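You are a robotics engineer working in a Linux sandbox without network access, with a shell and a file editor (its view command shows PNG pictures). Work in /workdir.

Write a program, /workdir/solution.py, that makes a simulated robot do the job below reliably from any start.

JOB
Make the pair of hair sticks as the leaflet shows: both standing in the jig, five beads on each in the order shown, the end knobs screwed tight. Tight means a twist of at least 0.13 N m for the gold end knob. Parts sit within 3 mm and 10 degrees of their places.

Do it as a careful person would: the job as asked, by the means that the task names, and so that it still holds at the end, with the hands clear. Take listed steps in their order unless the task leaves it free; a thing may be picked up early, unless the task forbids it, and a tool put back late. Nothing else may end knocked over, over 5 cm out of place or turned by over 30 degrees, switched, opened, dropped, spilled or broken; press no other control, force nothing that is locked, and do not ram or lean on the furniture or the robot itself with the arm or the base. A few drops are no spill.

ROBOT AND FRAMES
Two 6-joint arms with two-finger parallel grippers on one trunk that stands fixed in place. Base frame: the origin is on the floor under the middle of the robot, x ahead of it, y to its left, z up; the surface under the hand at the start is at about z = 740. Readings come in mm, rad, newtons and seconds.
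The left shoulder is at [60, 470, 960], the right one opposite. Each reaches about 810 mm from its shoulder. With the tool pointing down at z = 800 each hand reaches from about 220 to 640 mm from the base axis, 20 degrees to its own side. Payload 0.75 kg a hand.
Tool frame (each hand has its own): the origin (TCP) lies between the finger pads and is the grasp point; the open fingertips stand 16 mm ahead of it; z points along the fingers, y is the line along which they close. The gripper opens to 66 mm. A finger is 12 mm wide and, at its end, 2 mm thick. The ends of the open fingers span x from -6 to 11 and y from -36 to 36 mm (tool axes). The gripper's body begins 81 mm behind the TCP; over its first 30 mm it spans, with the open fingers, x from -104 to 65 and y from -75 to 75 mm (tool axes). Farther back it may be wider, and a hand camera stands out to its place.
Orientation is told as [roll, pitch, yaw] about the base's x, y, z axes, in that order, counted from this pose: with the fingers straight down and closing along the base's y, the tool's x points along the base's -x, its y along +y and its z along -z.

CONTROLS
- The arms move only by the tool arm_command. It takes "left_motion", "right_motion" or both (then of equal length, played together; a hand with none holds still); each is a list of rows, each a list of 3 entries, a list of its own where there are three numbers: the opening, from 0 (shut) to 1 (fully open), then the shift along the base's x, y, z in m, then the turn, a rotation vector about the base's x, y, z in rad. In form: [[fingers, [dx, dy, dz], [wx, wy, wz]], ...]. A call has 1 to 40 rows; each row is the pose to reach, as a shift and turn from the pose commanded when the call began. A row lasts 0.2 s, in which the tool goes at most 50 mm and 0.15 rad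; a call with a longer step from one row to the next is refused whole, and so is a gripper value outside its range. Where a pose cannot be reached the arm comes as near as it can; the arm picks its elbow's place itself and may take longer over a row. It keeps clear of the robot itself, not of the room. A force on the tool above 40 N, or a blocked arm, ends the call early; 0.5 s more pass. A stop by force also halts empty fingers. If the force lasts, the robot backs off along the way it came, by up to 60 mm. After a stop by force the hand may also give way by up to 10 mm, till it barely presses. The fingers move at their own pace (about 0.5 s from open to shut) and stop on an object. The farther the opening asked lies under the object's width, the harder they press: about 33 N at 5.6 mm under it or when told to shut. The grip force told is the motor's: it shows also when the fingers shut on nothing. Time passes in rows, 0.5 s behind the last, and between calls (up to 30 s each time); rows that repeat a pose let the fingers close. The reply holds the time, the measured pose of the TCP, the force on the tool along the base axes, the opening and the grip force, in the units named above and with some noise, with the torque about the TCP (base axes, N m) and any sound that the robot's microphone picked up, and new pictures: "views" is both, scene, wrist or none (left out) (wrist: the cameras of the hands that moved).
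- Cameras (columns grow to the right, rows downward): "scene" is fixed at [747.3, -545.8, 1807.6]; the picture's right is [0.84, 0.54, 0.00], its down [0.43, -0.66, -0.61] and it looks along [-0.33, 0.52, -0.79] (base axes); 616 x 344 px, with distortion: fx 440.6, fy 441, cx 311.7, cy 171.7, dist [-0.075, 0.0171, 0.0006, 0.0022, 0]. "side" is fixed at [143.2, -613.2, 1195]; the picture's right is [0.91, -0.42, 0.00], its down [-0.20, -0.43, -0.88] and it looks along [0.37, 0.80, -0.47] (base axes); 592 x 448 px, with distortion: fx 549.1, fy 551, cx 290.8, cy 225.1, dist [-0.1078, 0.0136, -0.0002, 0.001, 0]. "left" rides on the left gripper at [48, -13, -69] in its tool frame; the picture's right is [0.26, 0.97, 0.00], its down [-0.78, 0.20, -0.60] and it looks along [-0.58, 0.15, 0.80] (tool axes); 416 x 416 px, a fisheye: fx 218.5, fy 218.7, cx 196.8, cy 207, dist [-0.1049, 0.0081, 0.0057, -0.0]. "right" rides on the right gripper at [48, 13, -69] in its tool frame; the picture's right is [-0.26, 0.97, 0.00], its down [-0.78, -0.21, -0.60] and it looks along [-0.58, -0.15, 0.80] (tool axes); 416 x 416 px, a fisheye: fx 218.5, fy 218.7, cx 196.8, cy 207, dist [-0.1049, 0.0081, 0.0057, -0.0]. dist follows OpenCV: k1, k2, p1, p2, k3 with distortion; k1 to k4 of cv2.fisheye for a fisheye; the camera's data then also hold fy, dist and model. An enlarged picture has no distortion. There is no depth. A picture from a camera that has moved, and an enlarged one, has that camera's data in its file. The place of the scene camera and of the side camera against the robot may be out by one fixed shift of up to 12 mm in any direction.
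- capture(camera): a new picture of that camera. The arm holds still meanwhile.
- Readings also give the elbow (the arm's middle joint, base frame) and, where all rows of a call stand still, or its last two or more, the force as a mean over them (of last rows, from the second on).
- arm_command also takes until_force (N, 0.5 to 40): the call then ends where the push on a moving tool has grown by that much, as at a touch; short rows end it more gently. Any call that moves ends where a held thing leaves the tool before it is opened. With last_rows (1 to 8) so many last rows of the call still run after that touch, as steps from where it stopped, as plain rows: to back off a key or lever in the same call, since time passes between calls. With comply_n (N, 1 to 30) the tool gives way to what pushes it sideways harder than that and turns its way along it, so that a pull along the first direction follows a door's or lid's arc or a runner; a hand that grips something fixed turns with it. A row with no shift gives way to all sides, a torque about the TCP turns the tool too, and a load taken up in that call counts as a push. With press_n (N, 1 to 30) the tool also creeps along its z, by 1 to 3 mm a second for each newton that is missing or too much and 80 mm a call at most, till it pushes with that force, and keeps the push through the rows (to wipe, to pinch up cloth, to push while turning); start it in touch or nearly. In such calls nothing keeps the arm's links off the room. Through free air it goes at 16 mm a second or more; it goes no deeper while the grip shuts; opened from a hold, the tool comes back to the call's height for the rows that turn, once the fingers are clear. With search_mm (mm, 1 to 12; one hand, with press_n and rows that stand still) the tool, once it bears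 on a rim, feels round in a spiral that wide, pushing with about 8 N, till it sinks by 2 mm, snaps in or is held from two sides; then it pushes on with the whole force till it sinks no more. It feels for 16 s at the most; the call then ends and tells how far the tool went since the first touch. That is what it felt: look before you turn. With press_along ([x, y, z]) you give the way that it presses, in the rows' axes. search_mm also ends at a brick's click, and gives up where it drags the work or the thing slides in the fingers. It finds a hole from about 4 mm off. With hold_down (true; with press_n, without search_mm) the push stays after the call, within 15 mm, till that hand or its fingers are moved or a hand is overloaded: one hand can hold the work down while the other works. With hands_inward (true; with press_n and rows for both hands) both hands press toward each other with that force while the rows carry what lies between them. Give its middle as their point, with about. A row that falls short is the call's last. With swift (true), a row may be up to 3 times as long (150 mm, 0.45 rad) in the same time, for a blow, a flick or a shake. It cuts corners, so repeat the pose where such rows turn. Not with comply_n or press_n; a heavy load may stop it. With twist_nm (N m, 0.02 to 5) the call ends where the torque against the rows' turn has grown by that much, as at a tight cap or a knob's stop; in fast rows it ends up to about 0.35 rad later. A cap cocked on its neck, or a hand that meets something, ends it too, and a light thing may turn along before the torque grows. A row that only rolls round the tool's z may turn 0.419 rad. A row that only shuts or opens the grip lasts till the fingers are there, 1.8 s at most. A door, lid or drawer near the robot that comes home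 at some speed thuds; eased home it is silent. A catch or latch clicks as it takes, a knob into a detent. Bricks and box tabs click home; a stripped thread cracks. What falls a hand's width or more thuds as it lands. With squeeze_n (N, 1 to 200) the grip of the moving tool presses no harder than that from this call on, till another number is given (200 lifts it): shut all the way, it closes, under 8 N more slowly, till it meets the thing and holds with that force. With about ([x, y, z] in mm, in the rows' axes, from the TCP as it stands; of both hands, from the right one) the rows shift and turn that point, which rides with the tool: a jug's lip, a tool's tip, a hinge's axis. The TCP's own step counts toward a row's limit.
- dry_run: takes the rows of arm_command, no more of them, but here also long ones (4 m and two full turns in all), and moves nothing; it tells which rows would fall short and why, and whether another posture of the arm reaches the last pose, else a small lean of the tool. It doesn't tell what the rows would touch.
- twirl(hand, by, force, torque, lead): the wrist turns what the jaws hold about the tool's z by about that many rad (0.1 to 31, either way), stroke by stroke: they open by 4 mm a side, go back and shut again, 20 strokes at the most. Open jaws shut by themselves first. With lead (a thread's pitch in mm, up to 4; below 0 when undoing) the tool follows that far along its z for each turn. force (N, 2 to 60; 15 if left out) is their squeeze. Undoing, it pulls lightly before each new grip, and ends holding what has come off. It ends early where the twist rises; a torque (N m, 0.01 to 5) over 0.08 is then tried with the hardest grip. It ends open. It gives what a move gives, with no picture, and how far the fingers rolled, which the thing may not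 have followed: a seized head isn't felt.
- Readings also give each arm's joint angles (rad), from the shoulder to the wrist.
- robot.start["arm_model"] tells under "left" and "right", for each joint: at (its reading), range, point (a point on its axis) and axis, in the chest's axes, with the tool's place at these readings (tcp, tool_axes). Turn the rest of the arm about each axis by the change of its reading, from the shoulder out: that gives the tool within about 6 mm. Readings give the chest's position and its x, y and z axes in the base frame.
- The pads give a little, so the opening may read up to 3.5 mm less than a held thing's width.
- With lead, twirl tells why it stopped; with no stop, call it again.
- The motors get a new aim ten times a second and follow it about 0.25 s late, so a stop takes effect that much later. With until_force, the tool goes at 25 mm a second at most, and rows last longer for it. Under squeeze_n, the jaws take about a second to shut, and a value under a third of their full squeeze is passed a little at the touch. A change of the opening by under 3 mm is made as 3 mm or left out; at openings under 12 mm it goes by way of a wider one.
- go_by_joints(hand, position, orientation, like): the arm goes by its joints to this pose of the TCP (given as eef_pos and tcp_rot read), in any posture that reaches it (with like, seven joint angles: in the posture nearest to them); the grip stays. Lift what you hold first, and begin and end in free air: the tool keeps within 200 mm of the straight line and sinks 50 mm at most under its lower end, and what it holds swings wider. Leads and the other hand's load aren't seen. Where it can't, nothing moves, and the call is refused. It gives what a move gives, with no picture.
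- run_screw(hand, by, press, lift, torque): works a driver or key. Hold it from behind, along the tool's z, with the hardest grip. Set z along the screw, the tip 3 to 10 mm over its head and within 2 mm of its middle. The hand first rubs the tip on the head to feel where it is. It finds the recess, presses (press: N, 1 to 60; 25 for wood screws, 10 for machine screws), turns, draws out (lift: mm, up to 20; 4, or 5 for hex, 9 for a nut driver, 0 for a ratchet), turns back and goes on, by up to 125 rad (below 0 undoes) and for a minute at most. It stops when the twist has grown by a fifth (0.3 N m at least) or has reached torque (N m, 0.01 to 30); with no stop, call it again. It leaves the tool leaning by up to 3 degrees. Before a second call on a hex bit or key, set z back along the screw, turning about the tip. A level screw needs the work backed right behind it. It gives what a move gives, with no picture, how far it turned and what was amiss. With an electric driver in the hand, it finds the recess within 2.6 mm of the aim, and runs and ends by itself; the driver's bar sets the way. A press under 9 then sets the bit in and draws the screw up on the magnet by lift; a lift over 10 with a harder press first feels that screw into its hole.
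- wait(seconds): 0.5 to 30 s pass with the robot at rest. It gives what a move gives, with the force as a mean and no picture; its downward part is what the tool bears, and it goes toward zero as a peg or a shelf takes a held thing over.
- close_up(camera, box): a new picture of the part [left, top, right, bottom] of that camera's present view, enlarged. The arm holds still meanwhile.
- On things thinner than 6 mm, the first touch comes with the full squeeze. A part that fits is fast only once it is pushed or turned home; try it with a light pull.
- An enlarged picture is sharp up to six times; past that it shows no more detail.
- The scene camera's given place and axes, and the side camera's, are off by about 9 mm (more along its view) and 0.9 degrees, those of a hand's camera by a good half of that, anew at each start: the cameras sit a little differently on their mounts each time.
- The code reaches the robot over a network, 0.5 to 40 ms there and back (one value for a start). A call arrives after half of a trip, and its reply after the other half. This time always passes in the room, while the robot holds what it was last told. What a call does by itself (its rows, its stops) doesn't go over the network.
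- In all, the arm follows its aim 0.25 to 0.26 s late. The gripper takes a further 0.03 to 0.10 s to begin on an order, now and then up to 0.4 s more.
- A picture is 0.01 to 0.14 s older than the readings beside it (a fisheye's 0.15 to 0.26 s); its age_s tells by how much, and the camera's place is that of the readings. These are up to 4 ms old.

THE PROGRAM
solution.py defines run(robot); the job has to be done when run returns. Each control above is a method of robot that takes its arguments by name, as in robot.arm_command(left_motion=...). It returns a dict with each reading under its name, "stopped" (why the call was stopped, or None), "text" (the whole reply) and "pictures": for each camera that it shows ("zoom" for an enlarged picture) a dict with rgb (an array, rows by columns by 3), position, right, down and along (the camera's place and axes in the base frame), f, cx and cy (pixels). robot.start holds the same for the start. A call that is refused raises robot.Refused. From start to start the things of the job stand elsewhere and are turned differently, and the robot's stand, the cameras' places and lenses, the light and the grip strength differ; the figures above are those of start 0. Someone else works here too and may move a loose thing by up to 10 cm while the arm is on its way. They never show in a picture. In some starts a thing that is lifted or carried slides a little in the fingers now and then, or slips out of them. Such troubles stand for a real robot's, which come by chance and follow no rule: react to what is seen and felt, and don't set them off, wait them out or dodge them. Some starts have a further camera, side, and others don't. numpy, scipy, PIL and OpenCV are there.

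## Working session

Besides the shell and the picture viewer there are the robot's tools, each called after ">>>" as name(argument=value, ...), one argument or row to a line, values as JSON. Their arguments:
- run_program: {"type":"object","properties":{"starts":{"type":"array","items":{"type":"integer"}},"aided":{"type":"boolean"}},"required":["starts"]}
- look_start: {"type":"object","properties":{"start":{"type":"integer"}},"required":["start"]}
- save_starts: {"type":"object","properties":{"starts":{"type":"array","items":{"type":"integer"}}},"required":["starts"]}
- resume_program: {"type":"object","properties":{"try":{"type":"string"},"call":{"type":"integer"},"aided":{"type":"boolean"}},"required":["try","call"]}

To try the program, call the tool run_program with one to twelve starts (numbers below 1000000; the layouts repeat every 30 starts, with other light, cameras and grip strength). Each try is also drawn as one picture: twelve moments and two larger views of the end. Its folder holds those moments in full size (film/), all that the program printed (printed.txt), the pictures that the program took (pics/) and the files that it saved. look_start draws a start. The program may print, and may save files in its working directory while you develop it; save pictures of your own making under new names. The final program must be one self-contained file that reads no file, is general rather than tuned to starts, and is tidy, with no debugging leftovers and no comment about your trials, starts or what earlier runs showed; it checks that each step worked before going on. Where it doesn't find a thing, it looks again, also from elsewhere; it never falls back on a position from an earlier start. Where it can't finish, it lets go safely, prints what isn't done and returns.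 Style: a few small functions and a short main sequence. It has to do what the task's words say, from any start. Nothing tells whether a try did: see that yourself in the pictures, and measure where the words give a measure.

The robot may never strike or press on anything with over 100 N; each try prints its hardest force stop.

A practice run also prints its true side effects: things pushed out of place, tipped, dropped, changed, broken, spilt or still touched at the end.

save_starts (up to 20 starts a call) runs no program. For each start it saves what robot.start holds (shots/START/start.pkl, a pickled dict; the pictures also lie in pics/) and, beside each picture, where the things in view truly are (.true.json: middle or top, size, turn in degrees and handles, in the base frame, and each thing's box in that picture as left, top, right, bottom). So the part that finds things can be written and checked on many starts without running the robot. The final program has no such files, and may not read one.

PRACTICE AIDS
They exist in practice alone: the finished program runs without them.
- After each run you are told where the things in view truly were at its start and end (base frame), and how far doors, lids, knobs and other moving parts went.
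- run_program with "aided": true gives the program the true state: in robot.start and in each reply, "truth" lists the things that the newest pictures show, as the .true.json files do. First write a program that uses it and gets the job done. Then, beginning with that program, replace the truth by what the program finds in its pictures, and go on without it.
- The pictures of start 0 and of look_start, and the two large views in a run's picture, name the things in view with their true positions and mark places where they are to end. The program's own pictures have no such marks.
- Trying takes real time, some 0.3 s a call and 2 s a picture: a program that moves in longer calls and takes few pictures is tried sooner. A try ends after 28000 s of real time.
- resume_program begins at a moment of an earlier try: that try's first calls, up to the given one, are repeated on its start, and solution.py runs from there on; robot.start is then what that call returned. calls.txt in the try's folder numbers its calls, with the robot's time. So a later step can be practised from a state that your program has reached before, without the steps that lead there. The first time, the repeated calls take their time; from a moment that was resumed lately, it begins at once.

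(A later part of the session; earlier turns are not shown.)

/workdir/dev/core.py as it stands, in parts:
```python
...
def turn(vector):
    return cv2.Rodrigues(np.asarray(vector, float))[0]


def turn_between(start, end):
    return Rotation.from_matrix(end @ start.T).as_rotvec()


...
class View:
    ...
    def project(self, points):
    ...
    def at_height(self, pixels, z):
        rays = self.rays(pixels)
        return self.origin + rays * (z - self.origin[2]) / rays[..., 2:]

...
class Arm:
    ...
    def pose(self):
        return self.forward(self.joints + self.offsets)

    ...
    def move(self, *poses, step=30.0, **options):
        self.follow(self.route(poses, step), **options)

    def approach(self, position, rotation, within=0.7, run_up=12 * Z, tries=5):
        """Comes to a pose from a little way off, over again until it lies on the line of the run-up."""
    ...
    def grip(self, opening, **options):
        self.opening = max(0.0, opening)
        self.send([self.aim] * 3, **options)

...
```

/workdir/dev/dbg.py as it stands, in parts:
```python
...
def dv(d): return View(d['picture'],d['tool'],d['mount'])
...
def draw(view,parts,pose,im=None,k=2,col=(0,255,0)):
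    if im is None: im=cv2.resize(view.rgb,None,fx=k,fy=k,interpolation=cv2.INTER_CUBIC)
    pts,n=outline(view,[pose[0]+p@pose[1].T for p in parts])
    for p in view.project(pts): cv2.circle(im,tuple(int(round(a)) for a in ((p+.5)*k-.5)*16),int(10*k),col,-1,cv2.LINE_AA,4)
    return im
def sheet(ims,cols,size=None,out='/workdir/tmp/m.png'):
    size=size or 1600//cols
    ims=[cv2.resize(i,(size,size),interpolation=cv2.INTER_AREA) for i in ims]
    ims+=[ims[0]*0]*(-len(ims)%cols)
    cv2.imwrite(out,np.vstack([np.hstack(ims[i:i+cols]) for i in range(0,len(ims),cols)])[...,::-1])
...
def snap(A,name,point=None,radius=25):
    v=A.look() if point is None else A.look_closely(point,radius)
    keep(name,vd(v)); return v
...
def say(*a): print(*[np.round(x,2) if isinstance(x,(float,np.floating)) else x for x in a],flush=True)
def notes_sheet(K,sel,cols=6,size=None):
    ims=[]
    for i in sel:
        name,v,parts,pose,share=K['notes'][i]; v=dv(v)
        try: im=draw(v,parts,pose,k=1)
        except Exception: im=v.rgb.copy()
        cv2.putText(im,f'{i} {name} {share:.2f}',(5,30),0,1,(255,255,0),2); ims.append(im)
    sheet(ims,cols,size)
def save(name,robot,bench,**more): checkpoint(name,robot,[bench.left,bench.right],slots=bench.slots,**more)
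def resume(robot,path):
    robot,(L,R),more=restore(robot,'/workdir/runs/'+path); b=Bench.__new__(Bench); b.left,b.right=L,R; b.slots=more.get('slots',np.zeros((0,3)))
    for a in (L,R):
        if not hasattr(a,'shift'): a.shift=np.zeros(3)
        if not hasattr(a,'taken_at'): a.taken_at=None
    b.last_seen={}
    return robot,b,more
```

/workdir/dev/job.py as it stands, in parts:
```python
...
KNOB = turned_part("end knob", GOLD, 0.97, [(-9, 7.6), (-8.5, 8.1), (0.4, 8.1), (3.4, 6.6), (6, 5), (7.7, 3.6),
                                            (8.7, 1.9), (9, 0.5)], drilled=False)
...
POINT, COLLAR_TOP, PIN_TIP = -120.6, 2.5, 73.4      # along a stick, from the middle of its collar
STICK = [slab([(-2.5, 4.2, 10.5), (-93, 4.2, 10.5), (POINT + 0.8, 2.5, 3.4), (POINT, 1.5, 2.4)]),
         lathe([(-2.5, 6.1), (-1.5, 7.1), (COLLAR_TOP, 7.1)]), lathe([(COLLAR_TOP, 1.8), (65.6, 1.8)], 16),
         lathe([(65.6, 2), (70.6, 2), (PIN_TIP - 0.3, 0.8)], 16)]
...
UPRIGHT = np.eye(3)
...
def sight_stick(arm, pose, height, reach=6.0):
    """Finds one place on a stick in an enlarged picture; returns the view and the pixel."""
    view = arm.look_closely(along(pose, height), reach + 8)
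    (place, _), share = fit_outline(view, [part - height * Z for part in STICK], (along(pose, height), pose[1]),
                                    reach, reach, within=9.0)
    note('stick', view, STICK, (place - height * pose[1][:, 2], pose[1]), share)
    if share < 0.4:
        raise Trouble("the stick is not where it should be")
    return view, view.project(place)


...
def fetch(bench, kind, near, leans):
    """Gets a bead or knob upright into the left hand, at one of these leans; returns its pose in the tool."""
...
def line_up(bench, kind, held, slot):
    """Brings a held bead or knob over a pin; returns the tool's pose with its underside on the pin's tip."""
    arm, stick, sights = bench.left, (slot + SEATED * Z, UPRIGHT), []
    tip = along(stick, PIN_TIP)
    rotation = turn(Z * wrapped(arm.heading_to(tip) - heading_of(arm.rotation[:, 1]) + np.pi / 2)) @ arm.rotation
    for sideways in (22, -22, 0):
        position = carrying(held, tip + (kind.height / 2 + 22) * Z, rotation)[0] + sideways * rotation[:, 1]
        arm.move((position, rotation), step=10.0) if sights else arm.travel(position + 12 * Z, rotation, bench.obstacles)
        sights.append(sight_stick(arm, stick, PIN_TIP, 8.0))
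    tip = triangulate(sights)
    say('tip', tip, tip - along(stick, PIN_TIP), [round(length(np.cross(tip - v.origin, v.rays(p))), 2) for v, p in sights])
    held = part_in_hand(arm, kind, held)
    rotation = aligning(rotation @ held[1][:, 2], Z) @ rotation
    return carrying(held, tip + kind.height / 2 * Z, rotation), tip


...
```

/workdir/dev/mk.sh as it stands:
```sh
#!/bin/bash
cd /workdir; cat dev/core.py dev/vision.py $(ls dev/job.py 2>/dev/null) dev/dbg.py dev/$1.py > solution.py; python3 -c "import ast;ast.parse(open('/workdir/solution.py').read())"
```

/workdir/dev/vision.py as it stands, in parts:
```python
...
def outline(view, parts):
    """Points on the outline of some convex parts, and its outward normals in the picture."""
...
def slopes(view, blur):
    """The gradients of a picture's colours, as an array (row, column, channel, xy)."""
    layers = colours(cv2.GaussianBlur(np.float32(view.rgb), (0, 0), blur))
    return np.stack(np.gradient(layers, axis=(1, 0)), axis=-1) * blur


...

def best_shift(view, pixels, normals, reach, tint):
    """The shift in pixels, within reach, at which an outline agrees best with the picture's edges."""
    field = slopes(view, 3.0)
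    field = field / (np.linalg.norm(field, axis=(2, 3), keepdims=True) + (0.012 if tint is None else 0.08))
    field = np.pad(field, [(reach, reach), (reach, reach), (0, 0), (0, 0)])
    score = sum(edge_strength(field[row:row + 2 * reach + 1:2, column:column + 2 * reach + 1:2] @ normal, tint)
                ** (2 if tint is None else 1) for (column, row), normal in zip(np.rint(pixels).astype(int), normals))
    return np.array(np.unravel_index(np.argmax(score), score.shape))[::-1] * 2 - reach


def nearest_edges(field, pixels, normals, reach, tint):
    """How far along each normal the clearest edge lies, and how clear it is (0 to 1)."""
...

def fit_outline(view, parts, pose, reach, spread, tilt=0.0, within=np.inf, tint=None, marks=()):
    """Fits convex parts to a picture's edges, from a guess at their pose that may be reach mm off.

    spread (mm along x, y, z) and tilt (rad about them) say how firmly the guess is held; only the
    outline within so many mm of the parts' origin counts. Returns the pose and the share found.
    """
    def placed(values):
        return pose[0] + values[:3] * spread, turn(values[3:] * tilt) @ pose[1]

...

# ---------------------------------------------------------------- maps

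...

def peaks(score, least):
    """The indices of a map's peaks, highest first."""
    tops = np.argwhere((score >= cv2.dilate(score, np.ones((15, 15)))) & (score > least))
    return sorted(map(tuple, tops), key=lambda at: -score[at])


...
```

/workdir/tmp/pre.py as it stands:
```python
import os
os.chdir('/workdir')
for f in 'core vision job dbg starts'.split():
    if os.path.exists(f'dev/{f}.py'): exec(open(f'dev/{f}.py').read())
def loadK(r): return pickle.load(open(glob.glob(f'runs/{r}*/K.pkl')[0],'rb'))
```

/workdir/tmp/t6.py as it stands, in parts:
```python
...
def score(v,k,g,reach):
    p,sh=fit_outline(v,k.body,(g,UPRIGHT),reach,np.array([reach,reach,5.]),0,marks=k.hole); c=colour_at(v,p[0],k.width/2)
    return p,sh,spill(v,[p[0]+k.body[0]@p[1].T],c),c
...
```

>>> resume_program(
  try="029_start0",
  call=547,
)

```text
start 0: the program crashed; ended at 1518 s after 212 calls; force stops 0; side effects: none; picture: runs/031_start0/film.png
truly, at the start (base frame, mm): brown hair stick middle [388.0, 302.0, 764.0], turned 0.0 degrees; gold spacer bead middle [402.0, -141.0, 748.0], turned -116.0 degrees; pink barrel bead middle [398.0, -37.0, 751.0], turned -116.0 degrees; white pearl bead middle [426.0, -205.0, 752.0], turned -116.0 degrees; teal faceted bead middle [422.0, -100.0, 751.0], turned -116.0 degrees; purple drum bead middle [337.0, -160.0, 749.0], turned -116.0 degrees; brown hair stick middle [436.0, 302.0, 764.0], turned 0.0 degrees; gold spacer bead middle [488.0, -81.0, 748.0], turned -116.0 degrees; pink barrel bead middle [382.0, -182.0, 751.0], turned -116.0 degrees; white pearl bead middle [378.0, -78.0, 752.0], turned -116.0 degrees; teal faceted bead middle [357.0, -119.0, 751.0], turned -116.0 degrees; purple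 drum bead middle [467.0, -122.0, 749.0], turned -116.0 degrees; gold end knob middle [539.0, 323.0, 757.0], turned -91.0 degrees; gold end knob middle [537.0, 277.0, 757.0], turned -90.0 degrees; orange barrel bead middle [443.0, -59.0, 751.0], turned -116.0 degrees; bead tray middle [412.0, -121.0, 744.0], turned -116.0 degrees
truly, at the end (base frame, mm): brown hair stick middle [472.0, 40.0, 841.0], turned 90.0 degrees; gold spacer bead middle [471.0, 39.0, 871.0], turned -104.0 degrees; pink barrel bead middle [471.0, 40.0, 883.0], turned -105.0 degrees; white pearl bead middle [471.0, 120.0, 898.0], turned -76.0 degrees; teal faceted bead middle [472.0, 120.0, 913.0], turned 3.0 degrees; purple drum bead middle [335.0, -166.0, 749.0], turned -116.0 degrees; brown hair stick middle [472.0, 120.0, 841.0], turned 90.0 degrees; gold spacer bead middle [472.0, 120.0, 871.0], turned -116.0 degrees; pink barrel bead middle [471.0, 120.0, 883.0], turned -49.0 degrees; white pearl bead middle [472.0, 40.0, 898.0], turned -103.0 degrees; teal faceted bead middle [472.0, 40.0, 913.0], turned -99.0 degrees; purple drum bead middle [354.0, 54.0, 745.0], turned -92.0 degrees; gold end knob middle [539.0, 323.0, 757.0], turned -91.0 degrees; gold end knob middle [537.0, 277.0, 757.0], turned -90.0 degrees; orange barrel bead middle [443.0, -59.0, 751.0], turned -116.0 degrees; bead tray middle [412.0, -121.0, 744.0], turned -116.0 degrees
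7.36  48.46 743.9 ] 0.95
at [-0.14 -0.34  0.03] [ 1.93  0.36 13.88]
held [ 1.93  0.   13.88] [ 1.58  0.61 14.12] [-0.01  0.01  1.  ] 0.9 14.4
the pictures do not agree
put [ 0.8  -1.82  0.01] [-0.3  1.3  2. ]
seen purple bead [348.25  48.7  743.49] 0.0 [0.   0.92]
seen purple bead [348.31  48.71 744.11] 0.0 [0.   0.91]
near [348.06  48.62 743.52] 0.92
at [ 0.12 -0.21  0.36] [ 2.08  0.02 14.17]
held [ 2.08  0.   14.17] [ 1.83  0.24 14.24] [-0.01  0.02  1.  ] 0.89 14.4
the pictures do not agree
put [ 0.96 -1.09 -0.38] [ 0.9 -1.5  0. ]
seen purple bead [349.29  46.25 744.11] 0.0 [0.  0.9]
seen purple bead [348.26  47.34 744.17] 0.0 [0.   0.88]
near [348.46  47.3  743.52] 0.95
at [ 0.21 -0.68  1.06] [ 2.9   0.23 14.59]
held [ 2.9   0.   14.59] [ 2.63  0.21 14.78] [-0.01  0.02  1.  ] 0.85 14.4
the pictures do not agree
put [ 1.54 -1.81  0.04] [0.2 1.1 1.6]
seen purple bead [348.91  46.79 743.88] 0.0 [0.  0.9]
seen purple bead [348.57  46.92 744.39] 0.0 [0.   0.89]
near [348.7   46.98 743.92] 0.95
at [-0.35 -0.17 -0.15] [ 1.6   0.45 13.84]
held [ 1.6   0.   13.84] [ 1.67  0.42 14.19] [-0.01  0.01  1.  ] 0.87 14.4
the pictures do not agree
put [ 0.42 -1.82 -0.03] [-1.2  0.3  0.5]
seen purple bead [347.89  45.87 743.75] 0.0 [0.  0.9]
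seen purple bead [348.14  45.81 743.9 ] 0.0 [0.   0.89]
near [348.01  45.27 743.94] 0.94
at [ 0.16 -0.26  0.16] [ 2.12  0.03 13.96]
held [ 2.12  0.   13.96] [ 2.85  0.57 14.44] [-0.01  0.02  1.  ] 0.89 14.4
the pictures do not agree
put [ 1.82 -2.05  0.35] [ 0.2 -1.2  0.6]
Traceback (most recent call last):
  File "solution.py", line 1305, in run
    try: main(robot)
         ~~~~^^^^^^^
  File "solution.py", line 1335, in main
    say('===',BEADS[i].name,robot.t); attempt(thread_bead,b,slot,i)
                                      ~~~~~~~^^^^^^^^^^^^^^^^^^^^^^
  File "solution.py", line 1255, in attempt
    return step(bench, *details)
  File "solution.py", line 1224, in thread_bead
    (position, rotation), tip = line_up(bench, kind, held, slot)
                                ~~~~~~~^^^^^^^^^^^^^^^^^^^^^^^^^
  File "solution.py", line 1214, in line_up
    tip = triangulate(sights)
  File "solution.py", line 141, in triangulate
    raise Trouble("the pictures do not agree")
<run_path>.Trouble: the pictures do not agree
```

```bash
cd /workdir && head -24 runs/031_start0/printed.txt | cut -c1-150; cat > tmp/t8.py <<'EOF'
exec(open('/workdir/tmp/pre.py').read())
K=loadK('031'); N=K['notes']
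sel=[i for i,n in enumerate(N) if n[0]=='stick']
notes_sheet(K,sel[:12],6,260)
EOF
python3 tmp/t8.py
```

```text
=== purple bead 0
seen purple bead [ 328.42 -169.94  747.37] 0.0 [-0.16  0.91]
seen purple bead [ 326.82 -168.93  746.55] 0.0 [0.   0.91]
near [ 327.12 -169.28  746.35] 0.91
at [-0.23  0.08  0.29] [ 2.24  0.2  14.41]
held [ 2.24  0.   14.41] [ 2.13  0.63 15.25] [0.01 0.01 1.  ] 0.89 14.7
the pictures do not agree
put [-0.05 -1.1   0.81] [-4.5  9.2  0.2]
seen purple bead [ 459.41 -134.26  748.06] 0.0 [-0.13  0.95]
seen purple bead [ 459.53 -134.38  748.22] 0.0 [-0.13  0.95]
near [ 459.5  -134.52  748.05] 0.99
at [ 0.2   0.31 -0.22] [ 1.48 -0.12 13.3 ]
held [ 1.48 -0.   13.3 ] [ 1.2   0.73 13.46] [-0.02 -0.    1.  ] 0.9 14.7
put [ 0.05 -0.04 -0.83] [-0.2  0.4 -0.6]
seen purple bead [347.84  47.95 744.71] 0.0 [0.   0.93]
seen purple bead [347.41  48.46 744.28] 0.0 [0.   0.92]
near [347.36  48.46 743.9 ] 0.95
at [-0.14 -0.34  0.03] [ 1.93  0.36 13.88]
held [ 1.93  0.   13.88] [ 1.58  0.61 14.12] [-0.01  0.01  1.  ] 0.9 14.4
the pictures do not agree
put [ 0.8  -1.82  0.01] [-0.3  1.3  2. ]
seen purple bead [348.25  48.7  743.49] 0.0 [0.   0.92]
seen purple bead [348.31  48.71 744.11] 0.0 [0.   0.91]
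near [348.06  48.62 743.52] 0.92
```

View /workdir/tmp/m.png

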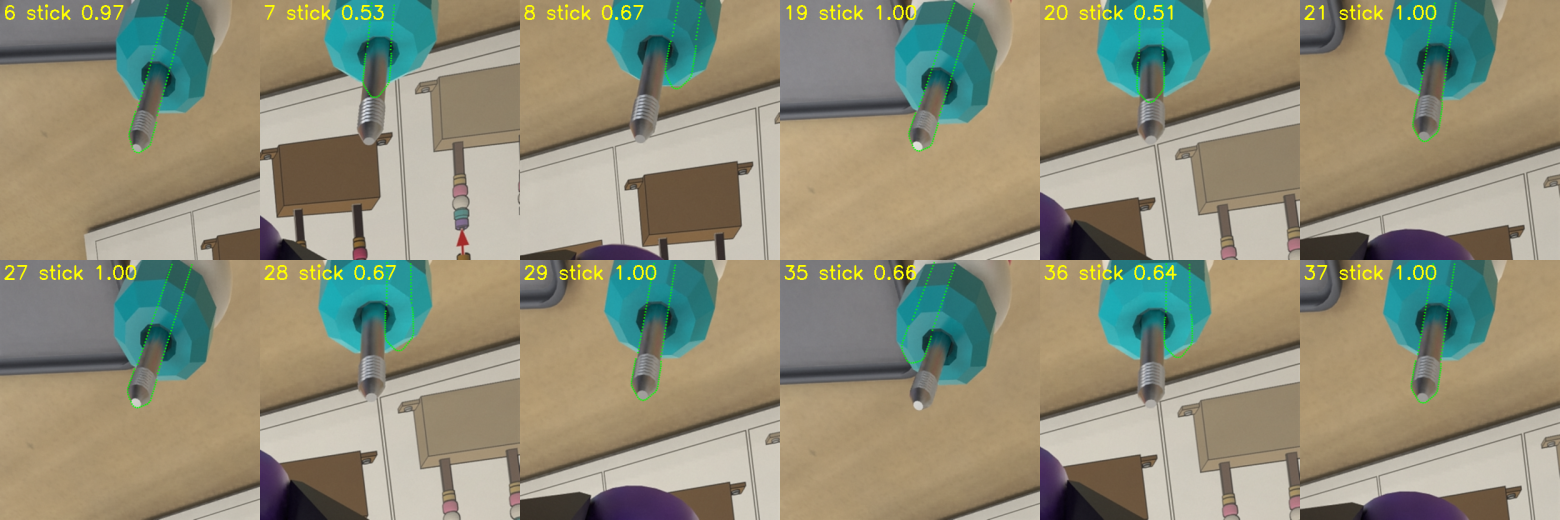

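```bash
cd /workdir && python3 - <<'EOF'
s=open('dev/vision.py').read()
s=s.replace('''def best_shift(view, pixels, normals, reach, tint):
    """The shift in pixels, within reach, at which an outline agrees best with the picture's edges."""''','''def likely_shifts(view, pixels, normals, reach, tint):
    """The shifts in pixels, within reach, at which an outline agrees with the picture's edges, the best first."""''')
s=s.replace('''    return np.array(np.unravel_index(np.argmax(score), score.shape))[::-1] * 2 - reach
''','''    return [np.array(at[::-1]) * 2 - reach for at in peaks(score, -1.0)]
''')
old=s[s.index('def fit_outline'):s.index('# ---------------------------------------------------------------- maps')]
new='''def fit_outline(view, parts, pose, reach, spread, tilt=0.0, within=np.inf, tint=None, marks=(), tries=1):
    """Fits convex parts to a picture's edges, from a guess at their pose that may be reach mm off.

    spread (mm along x, y, z) and tilt (rad about them) say how firmly the guess is held; only the
    outline within so many mm of the parts' origin counts. Returns the pose and the share found.
    """
    def placed(values):
        return pose[0] + values[:3] * spread, turn(values[3:] * tilt) @ pose[1]

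    def rim(values, group):
        position, axes = placed(values)
        points, normals = outline(view, [position + part @ axes.T for part in group])
        near = np.linalg.norm(points - position, axis=1) < within
        return (points[near] - position) @ axes, view.project(points[near]), normals[near]

    def misses(values, own, pixels, normals, gaps):
        position, axes = placed(values)
        return np.sum((view.project(position + own @ axes.T) - pixels) * normals, axis=1) - gaps

    def drawn(values, edges, weights, soft):
        return least_squares(lambda v: np.r_[weights * soft * np.arctan(misses(v, *edges) / soft) / 3, v], values).x

    def refined(values):
        for search in (max(5.0, 0.8 * scale), max(3.0, 0.4 * scale), 3.0, 2.0):
            rims = [(rim(values, parts), tint)] + [(rim(values, [mark]), None) for mark in marks]
            if min(len(own) for (own, _, _), _ in rims) < 4:
                return pose, 0.0
            gaps, clear = np.vstack([nearest_edges(field, *points[1:], search, shade) for points, shade in rims]).T
            edges = *map(np.vstack, zip(*(points for points, _ in rims))), gaps
            values = drawn(values, edges, clear, search / 2)
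        return placed(values), float(np.mean((abs(misses(values, *edges)) < 1 + 0.1 * scale) & (clear > 0.25)))

    field, scale, first = slopes(view, 1.2), view.scale(pose[0]), rim(np.zeros(6), parts)
    if len(first[0]) < 4:
        return pose, 0.0
    return max((refined(drawn(np.zeros(6), (*first, first[2] @ shift), 1.0, 50.0))
                for shift in likely_shifts(view, *first[1:], int(reach * scale), tint)[:tries]), key=lambda fit: fit[1])


'''
s=s.replace(old,new)
open('dev/vision.py','w').write(s)
s=open('dev/job.py').read()
s=s.replace("reach, reach, within=9.0)","reach, reach, within=9.0, tries=5)")
s=s.replace("sights.append(sight_stick(arm, stick, PIN_TIP, 8.0))","sights.append(sight_stick(arm, stick, PIN_TIP))")
open('dev/job.py','w').write(s)
EOF
cat > tmp/t8.py <<'EOF'
exec(open('/workdir/tmp/pre.py').read())
K=loadK('031'); N=K['notes']
sel=[i for i,n in enumerate(N) if n[0]=='stick']
tip=np.array([467.38,27.83,937.2])
for i in sel:
    v=dv(N[i][1]); t=time.time()
    out=[]
    for d in ((0,0,0),(2,2,0),(-2,2,0),(0,-3,2)):
        (p,_),s=fit_outline(v,[q-PIN_TIP*Z for q in STICK],(tip+d,UPRIGHT),6,6,within=9.,tries=5)
        out.append((round(s,2),np.round(v.at_height(v.project(p),936.5)[:2],1)))
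    print(i,*[f'{a} {b}' for a,b in out],round(time.time()-t,1))
EOF
python3 tmp/t8.py
```

```text
6 0.97 [466.3  26.9] 0.97 [466.3  26.9] 0.97 [466.3  26.9] 0.97 [466.3  26.9] 0.9
7 1.0 [466.6  26.9] 1.0 [466.6  26.9] 1.0 [466.6  26.9] 1.0 [466.6  26.9] 1.0
8 0.96 [466.5  26.7] 0.96 [466.5  26.7] 0.96 [466.5  26.7] 0.96 [466.5  26.7] 0.9
19 1.0 [466.5  26.7] 0.94 [466.5  26.7] 1.0 [466.4  26.7] 0.97 [466.5  26.7] 0.9
20 0.7 [465.   27.8] 0.67 [465.   27.8] 0.66 [465.   27.8] 0.95 [466.4  27.2] 1.0
21 1.0 [466.4  27. ] 1.0 [466.4  27. ] 1.0 [466.4  27. ] 1.0 [466.4  27. ] 0.9
27 1.0 [466.4  26.8] 1.0 [466.4  26.8] 1.0 [466.4  26.8] 1.0 [466.4  26.8] 0.9
28 0.66 [465.1  27.5] 0.68 [465.1  27.5] 0.98 [466.5  26.9] 0.66 [465.1  27.5] 1.1
29 1.0 [466.4  26.8] 1.0 [466.4  26.8] 1.0 [466.4  26.8] 1.0 [466.4  26.8] 0.9
35 1.0 [466.3  26.7] 1.0 [466.3  26.7] 1.0 [466.3  26.7] 1.0 [466.3  26.7] 0.9
36 1.0 [467.2  27. ] 1.0 [467.2  27. ] 0.91 [467.2  27. ] 0.96 [467.2  27. ] 1.0
37 1.0 [466.1  27.3] 1.0 [466.1  27.3] 1.0 [466.1  27.3] 1.0 [466.1  27.3] 0.9
43 1.0 [466.5  27.1] 1.0 [466.5  27.1] 1.0 [466.5  27.1] 1.0 [466.5  27.1] 0.9
44 0.65 [465.   27.6] 0.66 [465.   27.6] 0.75 [465.   27.6] 0.67 [465.   27.6] 1.0
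45 1.0 [466.4  26.8] 1.0 [466.4  26.8] 1.0 [466.4  26.8] 1.0 [466.4  26.8] 0.9
51 0.94 [466.5  26.8] 0.97 [466.5  26.8] 1.0 [466.5  26.8] 0.94 [466.5  26.8] 0.9
52 0.67 [464.7  27.7] 0.98 [466.1  27.1] 0.65 [464.7  27.8] 0.7 [464.7  27.7] 1.1
53 0.95 [466.3  27. ] 0.95 [466.3  27. ] 0.98 [466.3  27. ] 0.95 [466.3  27. ] 0.9
```

```bash
cd /workdir && python3 - <<'EOF'
s=open('dev/vision.py').read()
s=s.replace("peaks(score, -1.0)]","peaks(score, -1.0, 5)]")
s=s.replace("def peaks(score, least):","def peaks(score, least, window=15):").replace("np.ones((15, 15))","np.ones((window, window))")
open('dev/vision.py','w').write(s)
EOF
sed -i 's/tries=5/tries=12/' tmp/t8.py; python3 tmp/t8.py; cat >> tmp/t8.py <<'EOF'
ims=[]
for i in (20,28,44,52):
    v=dv(N[i][1]); parts=[q-PIN_TIP*Z for q in STICK]
    p,s=fit_outline(v,parts,(tip,UPRIGHT),6,6,within=9.,tries=12)
    ims.append(draw(v,parts,p,k=1))
sheet(ims,4)
EOF
python3 tmp/t8.py >/dev/null
```

```text
6 0.97 [466.3  26.9] 0.97 [466.3  26.9] 0.97 [466.3  26.9] 0.97 [466.3  26.9] 1.9
7 1.0 [466.6  26.9] 1.0 [466.6  26.9] 1.0 [466.6  26.9] 1.0 [466.6  26.9] 2.3
8 0.96 [466.5  26.7] 0.96 [466.5  26.7] 0.96 [466.5  26.7] 0.96 [466.5  26.7] 2.1
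19 1.0 [466.5  26.7] 0.94 [466.5  26.7] 1.0 [466.4  26.7] 0.97 [466.5  26.7] 2.0
20 0.98 [466.4  27.2] 0.95 [466.4  27.2] 0.96 [466.4  27.2] 0.98 [466.4  27.2] 2.0
21 1.0 [466.4  27. ] 1.0 [466.4  27. ] 1.0 [466.4  27. ] 1.0 [466.4  27. ] 2.0
27 1.0 [466.4  26.8] 1.0 [466.4  26.8] 1.0 [466.4  26.8] 1.0 [466.4  26.8] 1.9
28 0.98 [466.5  26.9] 0.98 [466.5  26.9] 0.98 [466.5  26.9] 0.98 [466.5  26.9] 2.3
29 1.0 [466.4  26.8] 1.0 [466.4  26.8] 1.0 [466.4  26.8] 1.0 [466.4  26.8] 2.0
35 1.0 [466.3  26.7] 1.0 [466.3  26.7] 1.0 [466.3  26.7] 1.0 [466.3  26.7] 2.1
36 1.0 [467.2  27. ] 1.0 [467.2  27. ] 0.91 [467.2  27. ] 0.96 [467.2  27. ] 2.1
37 1.0 [466.1  27.3] 1.0 [466.1  27.3] 1.0 [466.1  27.3] 1.0 [466.1  27.3] 2.0
43 1.0 [466.5  27.1] 1.0 [466.5  27.1] 1.0 [466.5  27.1] 1.0 [466.5  27.1] 2.0
44 0.95 [466.4  27. ] 0.95 [466.4  27. ] 0.95 [466.4  27. ] 0.98 [466.4  27. ] 2.0
45 1.0 [466.4  26.8] 1.0 [466.4  26.8] 1.0 [466.4  26.8] 1.0 [466.4  26.8] 1.8
51 0.94 [466.5  26.8] 0.97 [466.5  26.8] 1.0 [466.5  26.8] 0.94 [466.5  26.8] 1.8
52 0.98 [466.1  27.1] 0.98 [466.1  27.1] 0.95 [466.1  27.1] 0.95 [466.1  27.1] 1.8
53 0.95 [466.3  27. ] 0.95 [466.3  27. ] 0.98 [466.3  27. ] 0.95 [466.3  27. ] 1.7
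```

View /workdir/tmp/m.png

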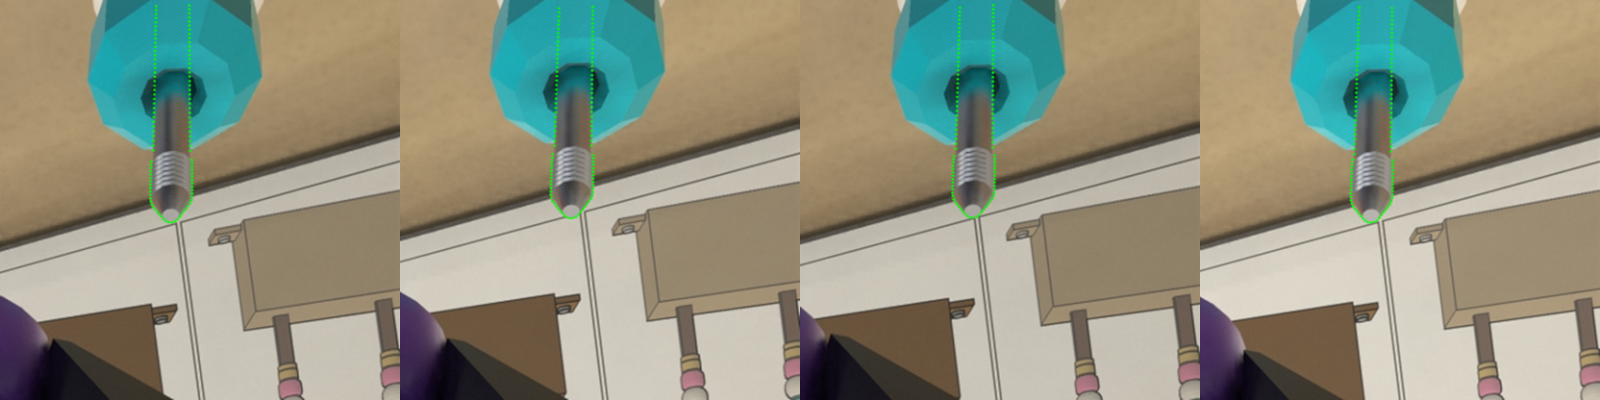

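```bash
cd /workdir && sed -i 's/within=9.0, tries=5/within=9.0, tries=12/' dev/job.py && dev/mk.sh e18
```

```text
(no output)
```

>>> resume_program(
  try="029_start0",
  call=547,
)

```text
start 0: the program ran to its end; ended at 1280 s after 99 calls; force stops 0; side effects: none; picture: runs/032_start0/film.png
truly, at the start (base frame, mm): brown hair stick middle [388.0, 302.0, 764.0], turned 0.0 degrees; gold spacer bead middle [402.0, -141.0, 748.0], turned -116.0 degrees; pink barrel bead middle [398.0, -37.0, 751.0], turned -116.0 degrees; white pearl bead middle [426.0, -205.0, 752.0], turned -116.0 degrees; teal faceted bead middle [422.0, -100.0, 751.0], turned -116.0 degrees; purple drum bead middle [337.0, -160.0, 749.0], turned -116.0 degrees; brown hair stick middle [436.0, 302.0, 764.0], turned 0.0 degrees; gold spacer bead middle [488.0, -81.0, 748.0], turned -116.0 degrees; pink barrel bead middle [382.0, -182.0, 751.0], turned -116.0 degrees; white pearl bead middle [378.0, -78.0, 752.0], turned -116.0 degrees; teal faceted bead middle [357.0, -119.0, 751.0], turned -116.0 degrees; purple drum bead middle [467.0, -122.0, 749.0], turned -116.0 degrees; gold end knob middle [539.0, 323.0, 757.0], turned -91.0 degrees; gold end knob middle [537.0, 277.0, 757.0], turned -90.0 degrees; orange barrel bead middle [443.0, -59.0, 751.0], turned -116.0 degrees; bead tray middle [412.0, -121.0, 744.0], turned -116.0 degrees
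truly, at the end (base frame, mm): brown hair stick middle [472.0, 40.0, 841.0], turned 90.0 degrees; gold spacer bead middle [472.0, 39.0, 871.0], turned -104.0 degrees; pink barrel bead middle [472.0, 39.0, 883.0], turned -105.0 degrees; white pearl bead middle [471.0, 120.0, 898.0], turned -76.0 degrees; teal faceted bead middle [472.0, 120.0, 913.0], turned 3.0 degrees; purple drum bead middle [472.0, 39.0, 925.0], turned -96.0 degrees; brown hair stick middle [472.0, 120.0, 841.0], turned 90.0 degrees; gold spacer bead middle [472.0, 121.0, 871.0], turned -116.0 degrees; pink barrel bead middle [471.0, 120.0, 883.0], turned -49.0 degrees; white pearl bead middle [473.0, 40.0, 898.0], turned -103.0 degrees; teal faceted bead middle [473.0, 40.0, 913.0], turned -99.0 degrees; purple drum bead middle [471.0, 120.0, 925.0], turned -80.0 degrees; gold end knob middle [539.0, 323.0, 757.0], turned -91.0 degrees; gold end knob middle [537.0, 277.0, 757.0], turned -90.0 degrees; green faceted bead middle [447.0, -163.0, 751.0], turned -116.0 degrees; bead tray middle [412.0, -121.0, 744.0], turned -116.0 degrees
=== purple bead 0
seen purple bead [ 328.47 -169.96  747.5 ] 0.0 [-0.15  0.93]
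seen purple bead [ 327.12 -169.49  746.37] 0.0 [0.  0.9]
near [ 327.18 -169.31  746.11] 0.96
at [-0.37 -0.31  0.2 ] [ 2.5   0.5  14.15]
held [ 2.5   0.   14.15] [ 2.38  0.54 14.5 ] [0.01 0.   1.  ] 0.89 14.7
tip [466.33  26.91 936.68] [-1.04 -0.91 -0.54] [0.21, 0.1, 0.19]
held [ 2.5   0.   14.15] [ 2.06  0.48 14.44] [ 0.02 -0.01  1.  ] 0.87 14.7
ease 0 0 [ 0.36 -0.39  0.75] [-0.1 -0.7  0.1] 14.7
down [  0.03  -0.99 -15.95] [ 1.3 -1.3 -0.3] 14.7
on pin [ 0.31 -0.31 -0.29] 0.64
=== purple bead 1167.1
seen purple bead [ 459.49 -134.32  747.84] 0.0 [-0.14  0.94]
seen purple bead [ 459.05 -133.76  748.15] 0.0 [-0.13  0.96]
near [ 459.63 -134.42  748.11] 0.96
at [0.4  0.28 1.63] [ 2.12  0.05 15.03]
held [ 2.12  0.   15.03] [ 2.07  0.22 15.39] [-0.03 -0.    1.  ] 0.91 14.7
put [ 0.45  0.67 -0.89] [1.5 2.7 0.4]
seen purple bead [347.46  47.54 744.58] 0.0 [0.   0.95]
seen purple bead [347.02  48.   743.91] 0.0 [0.   0.93]
near [348.17  48.66 743.56] 0.94
at [-0.76 -0.01  1.01] [ 1.06  0.7  14.71]
held [ 1.06  0.   14.71] [ 1.06  0.48 14.83] [-0.01  0.01  1.  ] 0.8 14.4
tip [468.42 107.   936.43] [-0.56 -0.73 -1.35] [0.09, 0.11, 0.1]
held [ 1.06  0.   14.71] [ 0.97  0.56 14.75] [-0.01  0.01  1.  ] 0.85 14.4
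ease 0 0 [ 0.38  1.12 -1.01] [ 0.7  0.3 -0.7] 14.4
down [ -0.    -0.34 -15.37] [-1.9  1.6 -2.1] 14.4
on pin [-0.66  0.78  0.39] 0.7
checkpoint beads call 645
```

```bash
cd /workdir && cat > dev/e20.py <<'EOF'
def swung(pose, centre, angle, sink=0.0):
    R=turn(Z*angle); return centre+R@(pose[0]-centre)-sink*Z, R@pose[1]
def tk(robot,arm,name,place):
    v=snap(arm,'k',place,22)
    ts=[t for t in robot.last.get('truth',[]) if 'knob' in t['name'] and t['centre'][2]>900]
    say(name,[(t['centre'],{k:v for k,v in t.items() if k not in('centre','name','box','size')}) for t in ts], np.array(arm.reply['left_ft_torque']), arm.force, arm.width)
def main(robot):
    robot,b,more=resume(robot,'032_start0/ck_beads.pkl')
    arm=b.left; slot=b.slots[1]
    held=fetch(b,KNOB,b.jig+(67,222,0),[0.3])
    (position,rotation),tip=line_up(b,KNOB,held,slot)
    save('over',robot,b,position=position,rotation=rotation,tip=tip,held=held)
    p,R=swung((position,rotation),tip,0.9)
    arm.approach(p+4*Z,R); tk(robot,arm,'over',tip)
    for d in (1,3,5,7,9):
        arm.move((p-d*Z,R),step=2,learn=0.); say(d,arm.position-p,arm.force)
    tk(robot,arm,'down',tip)
    for s in range(3):
        for a in (-0.6,-1.2,-1.8):
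            arm.move(*[swung((p,R),tip,x,7) for x in np.linspace(a+0.5,a,6)],learn=0.)
            say(a,arm.position-swung((p,R),tip,a)[0]); tk(robot,arm,'turn',tip)
        arm.grip(28); z=p[2]-arm.position[2]
        arm.move(*[swung((p,R),tip,x,z) for x in np.linspace(-1.7,0,18)],learn=0.)
        say(arm.position-p); tk(robot,arm,'back',tip)
        arm.grip(0)
EOF
dev/mk.sh e20
```

```text
(no output)
```

>>> resume_program(
  try="032_start0",
  call=645,
  aided=true,
)

```text
start 0: the program ran to its end; ended at 1393 s after 67 calls; force stops 0; side effects: finial is still touched; picture: runs/033_start0/film.png
truly, at the start (base frame, mm): brown hair stick middle [388.0, 302.0, 764.0], turned 0.0 degrees; gold spacer bead middle [402.0, -141.0, 748.0], turned -116.0 degrees; pink barrel bead middle [398.0, -37.0, 751.0], turned -116.0 degrees; white pearl bead middle [426.0, -205.0, 752.0], turned -116.0 degrees; teal faceted bead middle [422.0, -100.0, 751.0], turned -116.0 degrees; purple drum bead middle [337.0, -160.0, 749.0], turned -116.0 degrees; brown hair stick middle [436.0, 302.0, 764.0], turned 0.0 degrees; gold spacer bead middle [488.0, -81.0, 748.0], turned -116.0 degrees; pink barrel bead middle [382.0, -182.0, 751.0], turned -116.0 degrees; white pearl bead middle [378.0, -78.0, 752.0], turned -116.0 degrees; teal faceted bead middle [357.0, -119.0, 751.0], turned -116.0 degrees; purple drum bead middle [467.0, -122.0, 749.0], turned -116.0 degrees; gold end knob middle [539.0, 323.0, 757.0], turned -91.0 degrees; gold end knob middle [537.0, 277.0, 757.0], turned -90.0 degrees; orange barrel bead middle [443.0, -59.0, 751.0], turned -116.0 degrees; bead tray middle [412.0, -121.0, 744.0], turned -116.0 degrees
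truly, at the end (base frame, mm): brown hair stick middle [472.0, 40.0, 841.0], turned 90.0 degrees; gold spacer bead middle [472.0, 39.0, 871.0], turned -104.0 degrees; pink barrel bead middle [472.0, 39.0, 883.0], turned -105.0 degrees; white pearl bead middle [472.0, 120.0, 898.0], turned -80.0 degrees; teal faceted bead middle [472.0, 120.0, 913.0], turned 0.0 degrees; purple drum bead middle [472.0, 39.0, 925.0], turned -96.0 degrees; brown hair stick middle [472.0, 120.0, 841.0], turned 86.0 degrees; gold spacer bead middle [472.0, 120.0, 871.0], turned -120.0 degrees; pink barrel bead middle [472.0, 120.0, 883.0], turned -52.0 degrees; white pearl bead middle [473.0, 40.0, 898.0], turned -103.0 degrees; teal faceted bead middle [473.0, 40.0, 913.0], turned -99.0 degrees; purple drum bead middle [472.0, 120.0, 925.0], turned -82.0 degrees; gold end knob middle [539.0, 323.0, 757.0], turned -91.0 degrees; gold end knob middle [472.0, 121.0, 944.0], turned 51.0 degrees; orange barrel bead middle [443.0, -59.0, 751.0], turned -116.0 degrees; green faceted bead middle [447.0, -163.0, 751.0], turned -116.0 degrees
d [0.26 0.   9.98] [0.06 0.47 9.97] [-0.02  0.01  1.  ] 0.78 14.9
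tip [467.97 107.81 937.7 ] [-1.01  0.07 -0.08] [0.03, 0.1, 0.13]
held [0.26 0.   9.98] [-0.02  0.24  9.68] [-0.03  0.    1.  ] 0.81 14.9
checkpoint over call 671
over [([472.0, 121.0, 949.0], {'yaw': -5.0, 'tilt': 2, 'foot_top_z': [940.0, 958.0]})] [0.14 0.13 0.05] [ 5.2 -5.   1. ] 14.9
1 [ 0.58  0.56 -0.68] [ 1.2  0.6 -0.8]
3 [ 0.76  0.28 -0.74] [0.3 0.9 0.6]
5 [ 1.32 -0.2  -0.81] [ 0.8 -0.2  2.4]
7 [ 1.91 -0.58 -1.06] [ 0.6 -1.2  3.2]
9 [ 1.89  0.   -1.28] [ 4.4 -4.1  5.4]
down [([474.0, 120.0, 945.0], {'yaw': -4.0, 'tilt': 1, 'foot_top_z': [936.0, 953.0]})] [0.09 0.05 0.05] [ 4.4 -4.1  5.4] 15.0
-0.6 [ 0.31 -0.5  -1.19]
turn [([472.0, 120.0, 945.0], {'yaw': -38.0, 'tilt': 0, 'foot_top_z': [936.0, 953.0]})] [-0.17 -0.08 -0.05] [0.2 1.5 1.2] 15.0
-1.2 [-0.04 -0.83 -1.33]
turn [([472.0, 120.0, 945.0], {'yaw': -73.0, 'tilt': 0, 'foot_top_z': [936.0, 953.0]})] [-0.16 -0.02 -0.01] [-1.1  0.9  0. ] 15.0
-1.8 [-0.28  0.32 -1.31]
turn [([472.0, 121.0, 945.0], {'yaw': -107.0, 'tilt': 0, 'foot_top_z': [936.0, 953.0]})] [-0.16 -0.12  0.  ] [-6.1  3.5 -2.7] 15.0
[-0.74  0.78 -1.56]
back [([472.0, 121.0, 945.0], {'yaw': -106.0, 'tilt': 0, 'foot_top_z': [936.0, 953.0]})] [0.   0.02 0.01] [-2.9  1.8 -1. ] 28.0
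-0.6 [ 0.38  0.05 -1.75]
turn [([473.0, 120.0, 944.0], {'yaw': -140.0, 'tilt': 0, 'foot_top_z': [936.0, 953.0]})] [0.25 0.09 0.06] [ 3.8 -3.9  5. ] 14.9
-1.2 [ 1.14 -0.84 -2.15]
turn [([473.0, 119.0, 944.0], {'yaw': -174.0, 'tilt': 1, 'foot_top_z': [935.0, 953.0]})] [ 0.1   0.25 -0.01] [ 6.3 -5.2  5.7] 14.9
-1.8 [ 0.13 -0.36 -2.04]
turn [([472.0, 120.0, 944.0], {'yaw': 152.0, 'tilt': 0, 'foot_top_z': [936.0, 953.0]})] [-0.2  -0.14  0.04] [-2.2  2.   0.1] 14.9
[-0.34 -0.26 -2.48]
back [([472.0, 120.0, 944.0], {'yaw': 152.0, 'tilt': 0, 'foot_top_z': [936.0, 953.0]})] [0.11 0.14 0.05] [ 6.2 -6.1  2.9] 27.8
-0.6 [ 0.36  0.82 -2.67]
turn [([472.0, 121.0, 944.0], {'yaw': 118.0, 'tilt': 1, 'foot_top_z': [935.0, 953.0]})] [0.11 0.11 0.03] [ 2.2 -1.6  1.6] 14.7
-1.2 [ 0.64  0.25 -2.66]
turn [([473.0, 120.0, 944.0], {'yaw': 84.0, 'tilt': 0, 'foot_top_z': [935.0, 953.0]})] [ 0.11  0.14 -0.02] [ 1.8 -1.1  2.8] 14.7
-1.8 [ 0.16 -0.44 -3.08]
turn [([472.0, 120.0, 944.0], {'yaw': 50.0, 'tilt': 0, 'foot_top_z': [935.0, 953.0]})] [ 0.09  0.09 -0.01] [ 2.  -1.5  2. ] 14.7
[-1.26 -0.03 -2.95]
back [([472.0, 120.0, 944.0], {'yaw': 51.0, 'tilt': 0, 'foot_top_z': [935.0, 953.0]})] [0.01 0.06 0.04] [ 2.3 -2.  -0.1] 27.7
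```

```bash
cd /workdir && cat > dev/e21.py <<'EOF'
def swung(pose, centre, angle, sink=0.0):
    R=turn(Z*angle); return centre+R@(pose[0]-centre)-sink*Z, R@pose[1]
def tk(robot,arm,name,place,want):
    txt=arm.reply['text']; snd=[l for l in txt.split('\n') if 'sound' in l or 'crack' in l]
    v=snap(arm,'k',place,22); tr=robot.last.get('truth',[])
    t=[t for t in tr if 'knob' in t['name'] and t['centre'][2]>900][0]
    st=[t['yaw'] for t in tr if 'stick' in t['name'] and t['centre'][1]>100]
    say(name,robot.n,t['centre'][2],t['foot_top_z'],t['yaw'],st,'tq',arm.reply['left_ft_torque'][2],'lag',round(turn_between(want[1],arm.rotation)[2],3),arm.position-want[0],arm.force[2],arm.width,snd)
    return t
def main(robot):
    robot,b,more=resume(robot,'033_start0/ck_over.pkl')
    arm=b.left; position,rotation,tip=more['position'],more['rotation'],more['tip']
    p,R=swung((position,rotation),tip,1.0)
    arm.approach(p+4*Z,R); arm.move((p-6*Z,R),step=2,learn=0.)
    z=p[2]-arm.position[2]; z0=z; done=0; near=False
    for s in range(34):
        if near and s%1==0: save(f's{s}',robot,b,p=p,R=R,tip=tip,z=z)
        edges=[0,-0.5,-1,-1.5,-2] if near else [0,-2]
        for a0,a in zip(edges,edges[1:]):
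            arm.move(*[swung((p,R),tip,x,z+3) for x in np.arange(a0-0.1,a-0.01,-0.1)],learn=0.)
            t=tk(robot,arm,f'{s} {a}',tip,swung((p,R),tip,a))
        near=t['foot_top_z'][0]<=931
        done+=2; z=z0+done/6.283*0.7
        arm.grip(28)
        arm.move(*[swung((p,R),tip,x,min(z,7.5)) for x in np.linspace(-1.9,0,20)],learn=0.)
        arm.grip(0)
EOF
dev/mk.sh e21
```

```text
(no output)
```

>>> resume_program(
  try="033_start0",
  call=671,
  aided=true,
)

```text
start 0: the program ran to its end; ended at 1800 s after 173 calls; force stops 0; side effects: finial is still touched; picture: runs/034_start0/film.png
truly, at the start (base frame, mm): brown hair stick middle [388.0, 302.0, 764.0], turned 0.0 degrees; gold spacer bead middle [402.0, -141.0, 748.0], turned -116.0 degrees; pink barrel bead middle [398.0, -37.0, 751.0], turned -116.0 degrees; white pearl bead middle [426.0, -205.0, 752.0], turned -116.0 degrees; teal faceted bead middle [422.0, -100.0, 751.0], turned -116.0 degrees; purple drum bead middle [337.0, -160.0, 749.0], turned -116.0 degrees; brown hair stick middle [436.0, 302.0, 764.0], turned 0.0 degrees; gold spacer bead middle [488.0, -81.0, 748.0], turned -116.0 degrees; pink barrel bead middle [382.0, -182.0, 751.0], turned -116.0 degrees; white pearl bead middle [378.0, -78.0, 752.0], turned -116.0 degrees; teal faceted bead middle [357.0, -119.0, 751.0], turned -116.0 degrees; purple drum bead middle [467.0, -122.0, 749.0], turned -116.0 degrees; gold end knob middle [539.0, 323.0, 757.0], turned -91.0 degrees; gold end knob middle [537.0, 277.0, 757.0], turned -90.0 degrees; orange barrel bead middle [443.0, -59.0, 751.0], turned -116.0 degrees; bead tray middle [412.0, -121.0, 744.0], turned -116.0 degrees
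truly, at the end (base frame, mm): brown hair stick middle [472.0, 40.0, 841.0], turned 90.0 degrees; gold spacer bead middle [472.0, 39.0, 871.0], turned -104.0 degrees; pink barrel bead middle [472.0, 39.0, 883.0], turned -105.0 degrees; white pearl bead middle [472.0, 119.0, 898.0], turned -113.0 degrees; teal faceted bead middle [472.0, 119.0, 913.0], turned -35.0 degrees; purple drum bead middle [472.0, 39.0, 925.0], turned -96.0 degrees; brown hair stick middle [472.0, 120.0, 841.0], turned 86.0 degrees; gold spacer bead middle [472.0, 119.0, 872.0], turned -151.0 degrees; pink barrel bead middle [472.0, 119.0, 883.0], turned -79.0 degrees; white pearl bead middle [473.0, 40.0, 898.0], turned -103.0 degrees; teal faceted bead middle [473.0, 40.0, 913.0], turned -99.0 degrees; purple drum bead middle [472.0, 119.0, 925.0], turned -120.0 degrees; gold end knob middle [539.0, 323.0, 757.0], turned -91.0 degrees; gold end knob middle [472.0, 120.0, 941.0], turned -3.0 degrees; orange barrel bead middle [443.0, -59.0, 751.0], turned -116.0 degrees; green faceted bead middle [447.0, -163.0, 751.0], turned -116.0 degrees
14.9 []
7 -2 711 943.0 [935.0, 952.0] 170.0 [85.0] tq 0.01 lag -0.0 [-0.24 -0.67 -3.75] 0.1 15.0 []
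8 -2 716 943.0 [934.0, 952.0] 57.0 [85.0] tq 0.04 lag -0.0 [ 0.27 -0.61 -3.24] -0.2 14.7 []
9 -2 721 943.0 [934.0, 952.0] -58.0 [85.0] tq 0.07 lag -0.0 [ 0.02  0.02 -3.73] 0.1 14.7 []
10 -2 726 942.0 [934.0, 951.0] -171.0 [85.0] tq 0.05 lag -0.0 [ 0.48 -0.8  -4.15] 0.0 14.7 []
11 -2 731 942.0 [933.0, 951.0] 75.0 [85.0] tq 0.07 lag -0.0 [-0.   -0.75 -4.57] 0.8 14.9 []
12 -2 736 942.0 [933.0, 951.0] -38.0 [85.0] tq 0.01 lag -0.0 [ 0.32 -0.77 -5.07] -0.2 15.0 []
13 -2 741 942.0 [933.0, 951.0] -152.0 [85.0] tq 0.03 lag 0.0 [-0.   -0.55 -5.35] 0.5 15.0 []
14 -2 746 941.0 [933.0, 950.0] 94.0 [85.0] tq -0.01 lag -0.0 [-0.03 -0.65 -4.43] 1.6 14.9 []
15 -2 751 941.0 [933.0, 950.0] -20.0 [85.0] tq -0.04 lag -0.0 [-0.17 -0.98 -3.19] 0.6 14.7 []
16 -2 756 941.0 [932.0, 950.0] -133.0 [85.0] tq 0.01 lag -0.0 [ 0.23 -1.38 -5.54] -0.2 14.7 []
17 -2 761 941.0 [932.0, 950.0] 114.0 [85.0] tq 0.0 lag -0.0 [ 0.39 -0.03 -6.01] 0.8 14.7 []
18 -2 766 941.0 [932.0, 949.0] 8.0 [81.0] tq 0.16 lag 0.0 [ 0.16 -0.51 -6.17] -0.8 14.7 []
19 -2 771 941.0 [932.0, 949.0] -1.0 [82.0] tq 0.09 lag 0.0 [ 0.18 -0.26 -6.22] 0.3 14.9 []
20 -2 776 941.0 [932.0, 949.0] -3.0 [82.0] tq 0.1 lag 0.0 [ 0.02 -0.65 -6.38] 0.2 15.0 []
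21 -2 781 941.0 [932.0, 949.0] -4.0 [82.0] tq 0.12 lag 0.01 [-0.13 -0.43 -6.96] -0.7 15.0 []
22 -2 786 941.0 [932.0, 949.0] -5.0 [81.0] tq 0.23 lag 0.01 [ 0.06 -0.26 -7.15] -0.5 15.0 []
23 -2 791 941.0 [932.0, 949.0] -6.0 [81.0] tq 0.21 lag 0.01 [ 0.1  -0.18 -7.18] 0.9 15.0 []
24 -2 796 940.0 [932.0, 949.0] -7.0 [81.0] tq 0.12 lag 0.01 [ 0.4  -1.28 -7.53] 4.9 15.0 []
25 -2 801 941.0 [932.0, 949.0] -8.0 [81.0] tq 0.0 lag 0.0 [ 0.18 -0.81 -7.93] 2.6 15.0 []
26 -2 806 941.0 [932.0, 949.0] -9.0 [81.0] tq 0.18 lag 0.01 [ 0.1  -0.21 -7.72] 0.9 15.0 []
27 -2 811 940.0 [932.0, 949.0] -9.0 [80.0] tq 0.08 lag 0.01 [ 0.2  -1.52 -8.41] 5.2 15.0 []
28 -2 816 941.0 [932.0, 949.0] -9.0 [81.0] tq 0.14 lag 0.01 [ 0.02 -0.52 -8.65] 0.1 15.0 []
29 -2 821 941.0 [932.0, 949.0] -9.0 [81.0] tq 0.16 lag 0.01 [ 0.03 -0.82 -7.49] 0.8 15.0 []
30 -2 826 941.0 [932.0, 949.0] -9.0 [81.0] tq 0.09 lag 0.01 [ 0.15 -1.56 -8.69] 3.6 15.0 []
31 -2 831 941.0 [932.0, 949.0] -9.0 [81.0] tq 0.19 lag 0.01 [-0.32 -1.04 -8.7 ] 0.0 15.0 []
32 -2 836 941.0 [932.0, 949.0] -9.0 [81.0] tq 0.15 lag 0.0 [-0.33 -0.47 -8.35] -0.1 15.0 []
33 -2 841 941.0 [932.0, 949.0] -9.0 [81.0] tq 0.16 lag 0.01 [-0.16 -0.73 -8.03] -0.1 15.0 []
```

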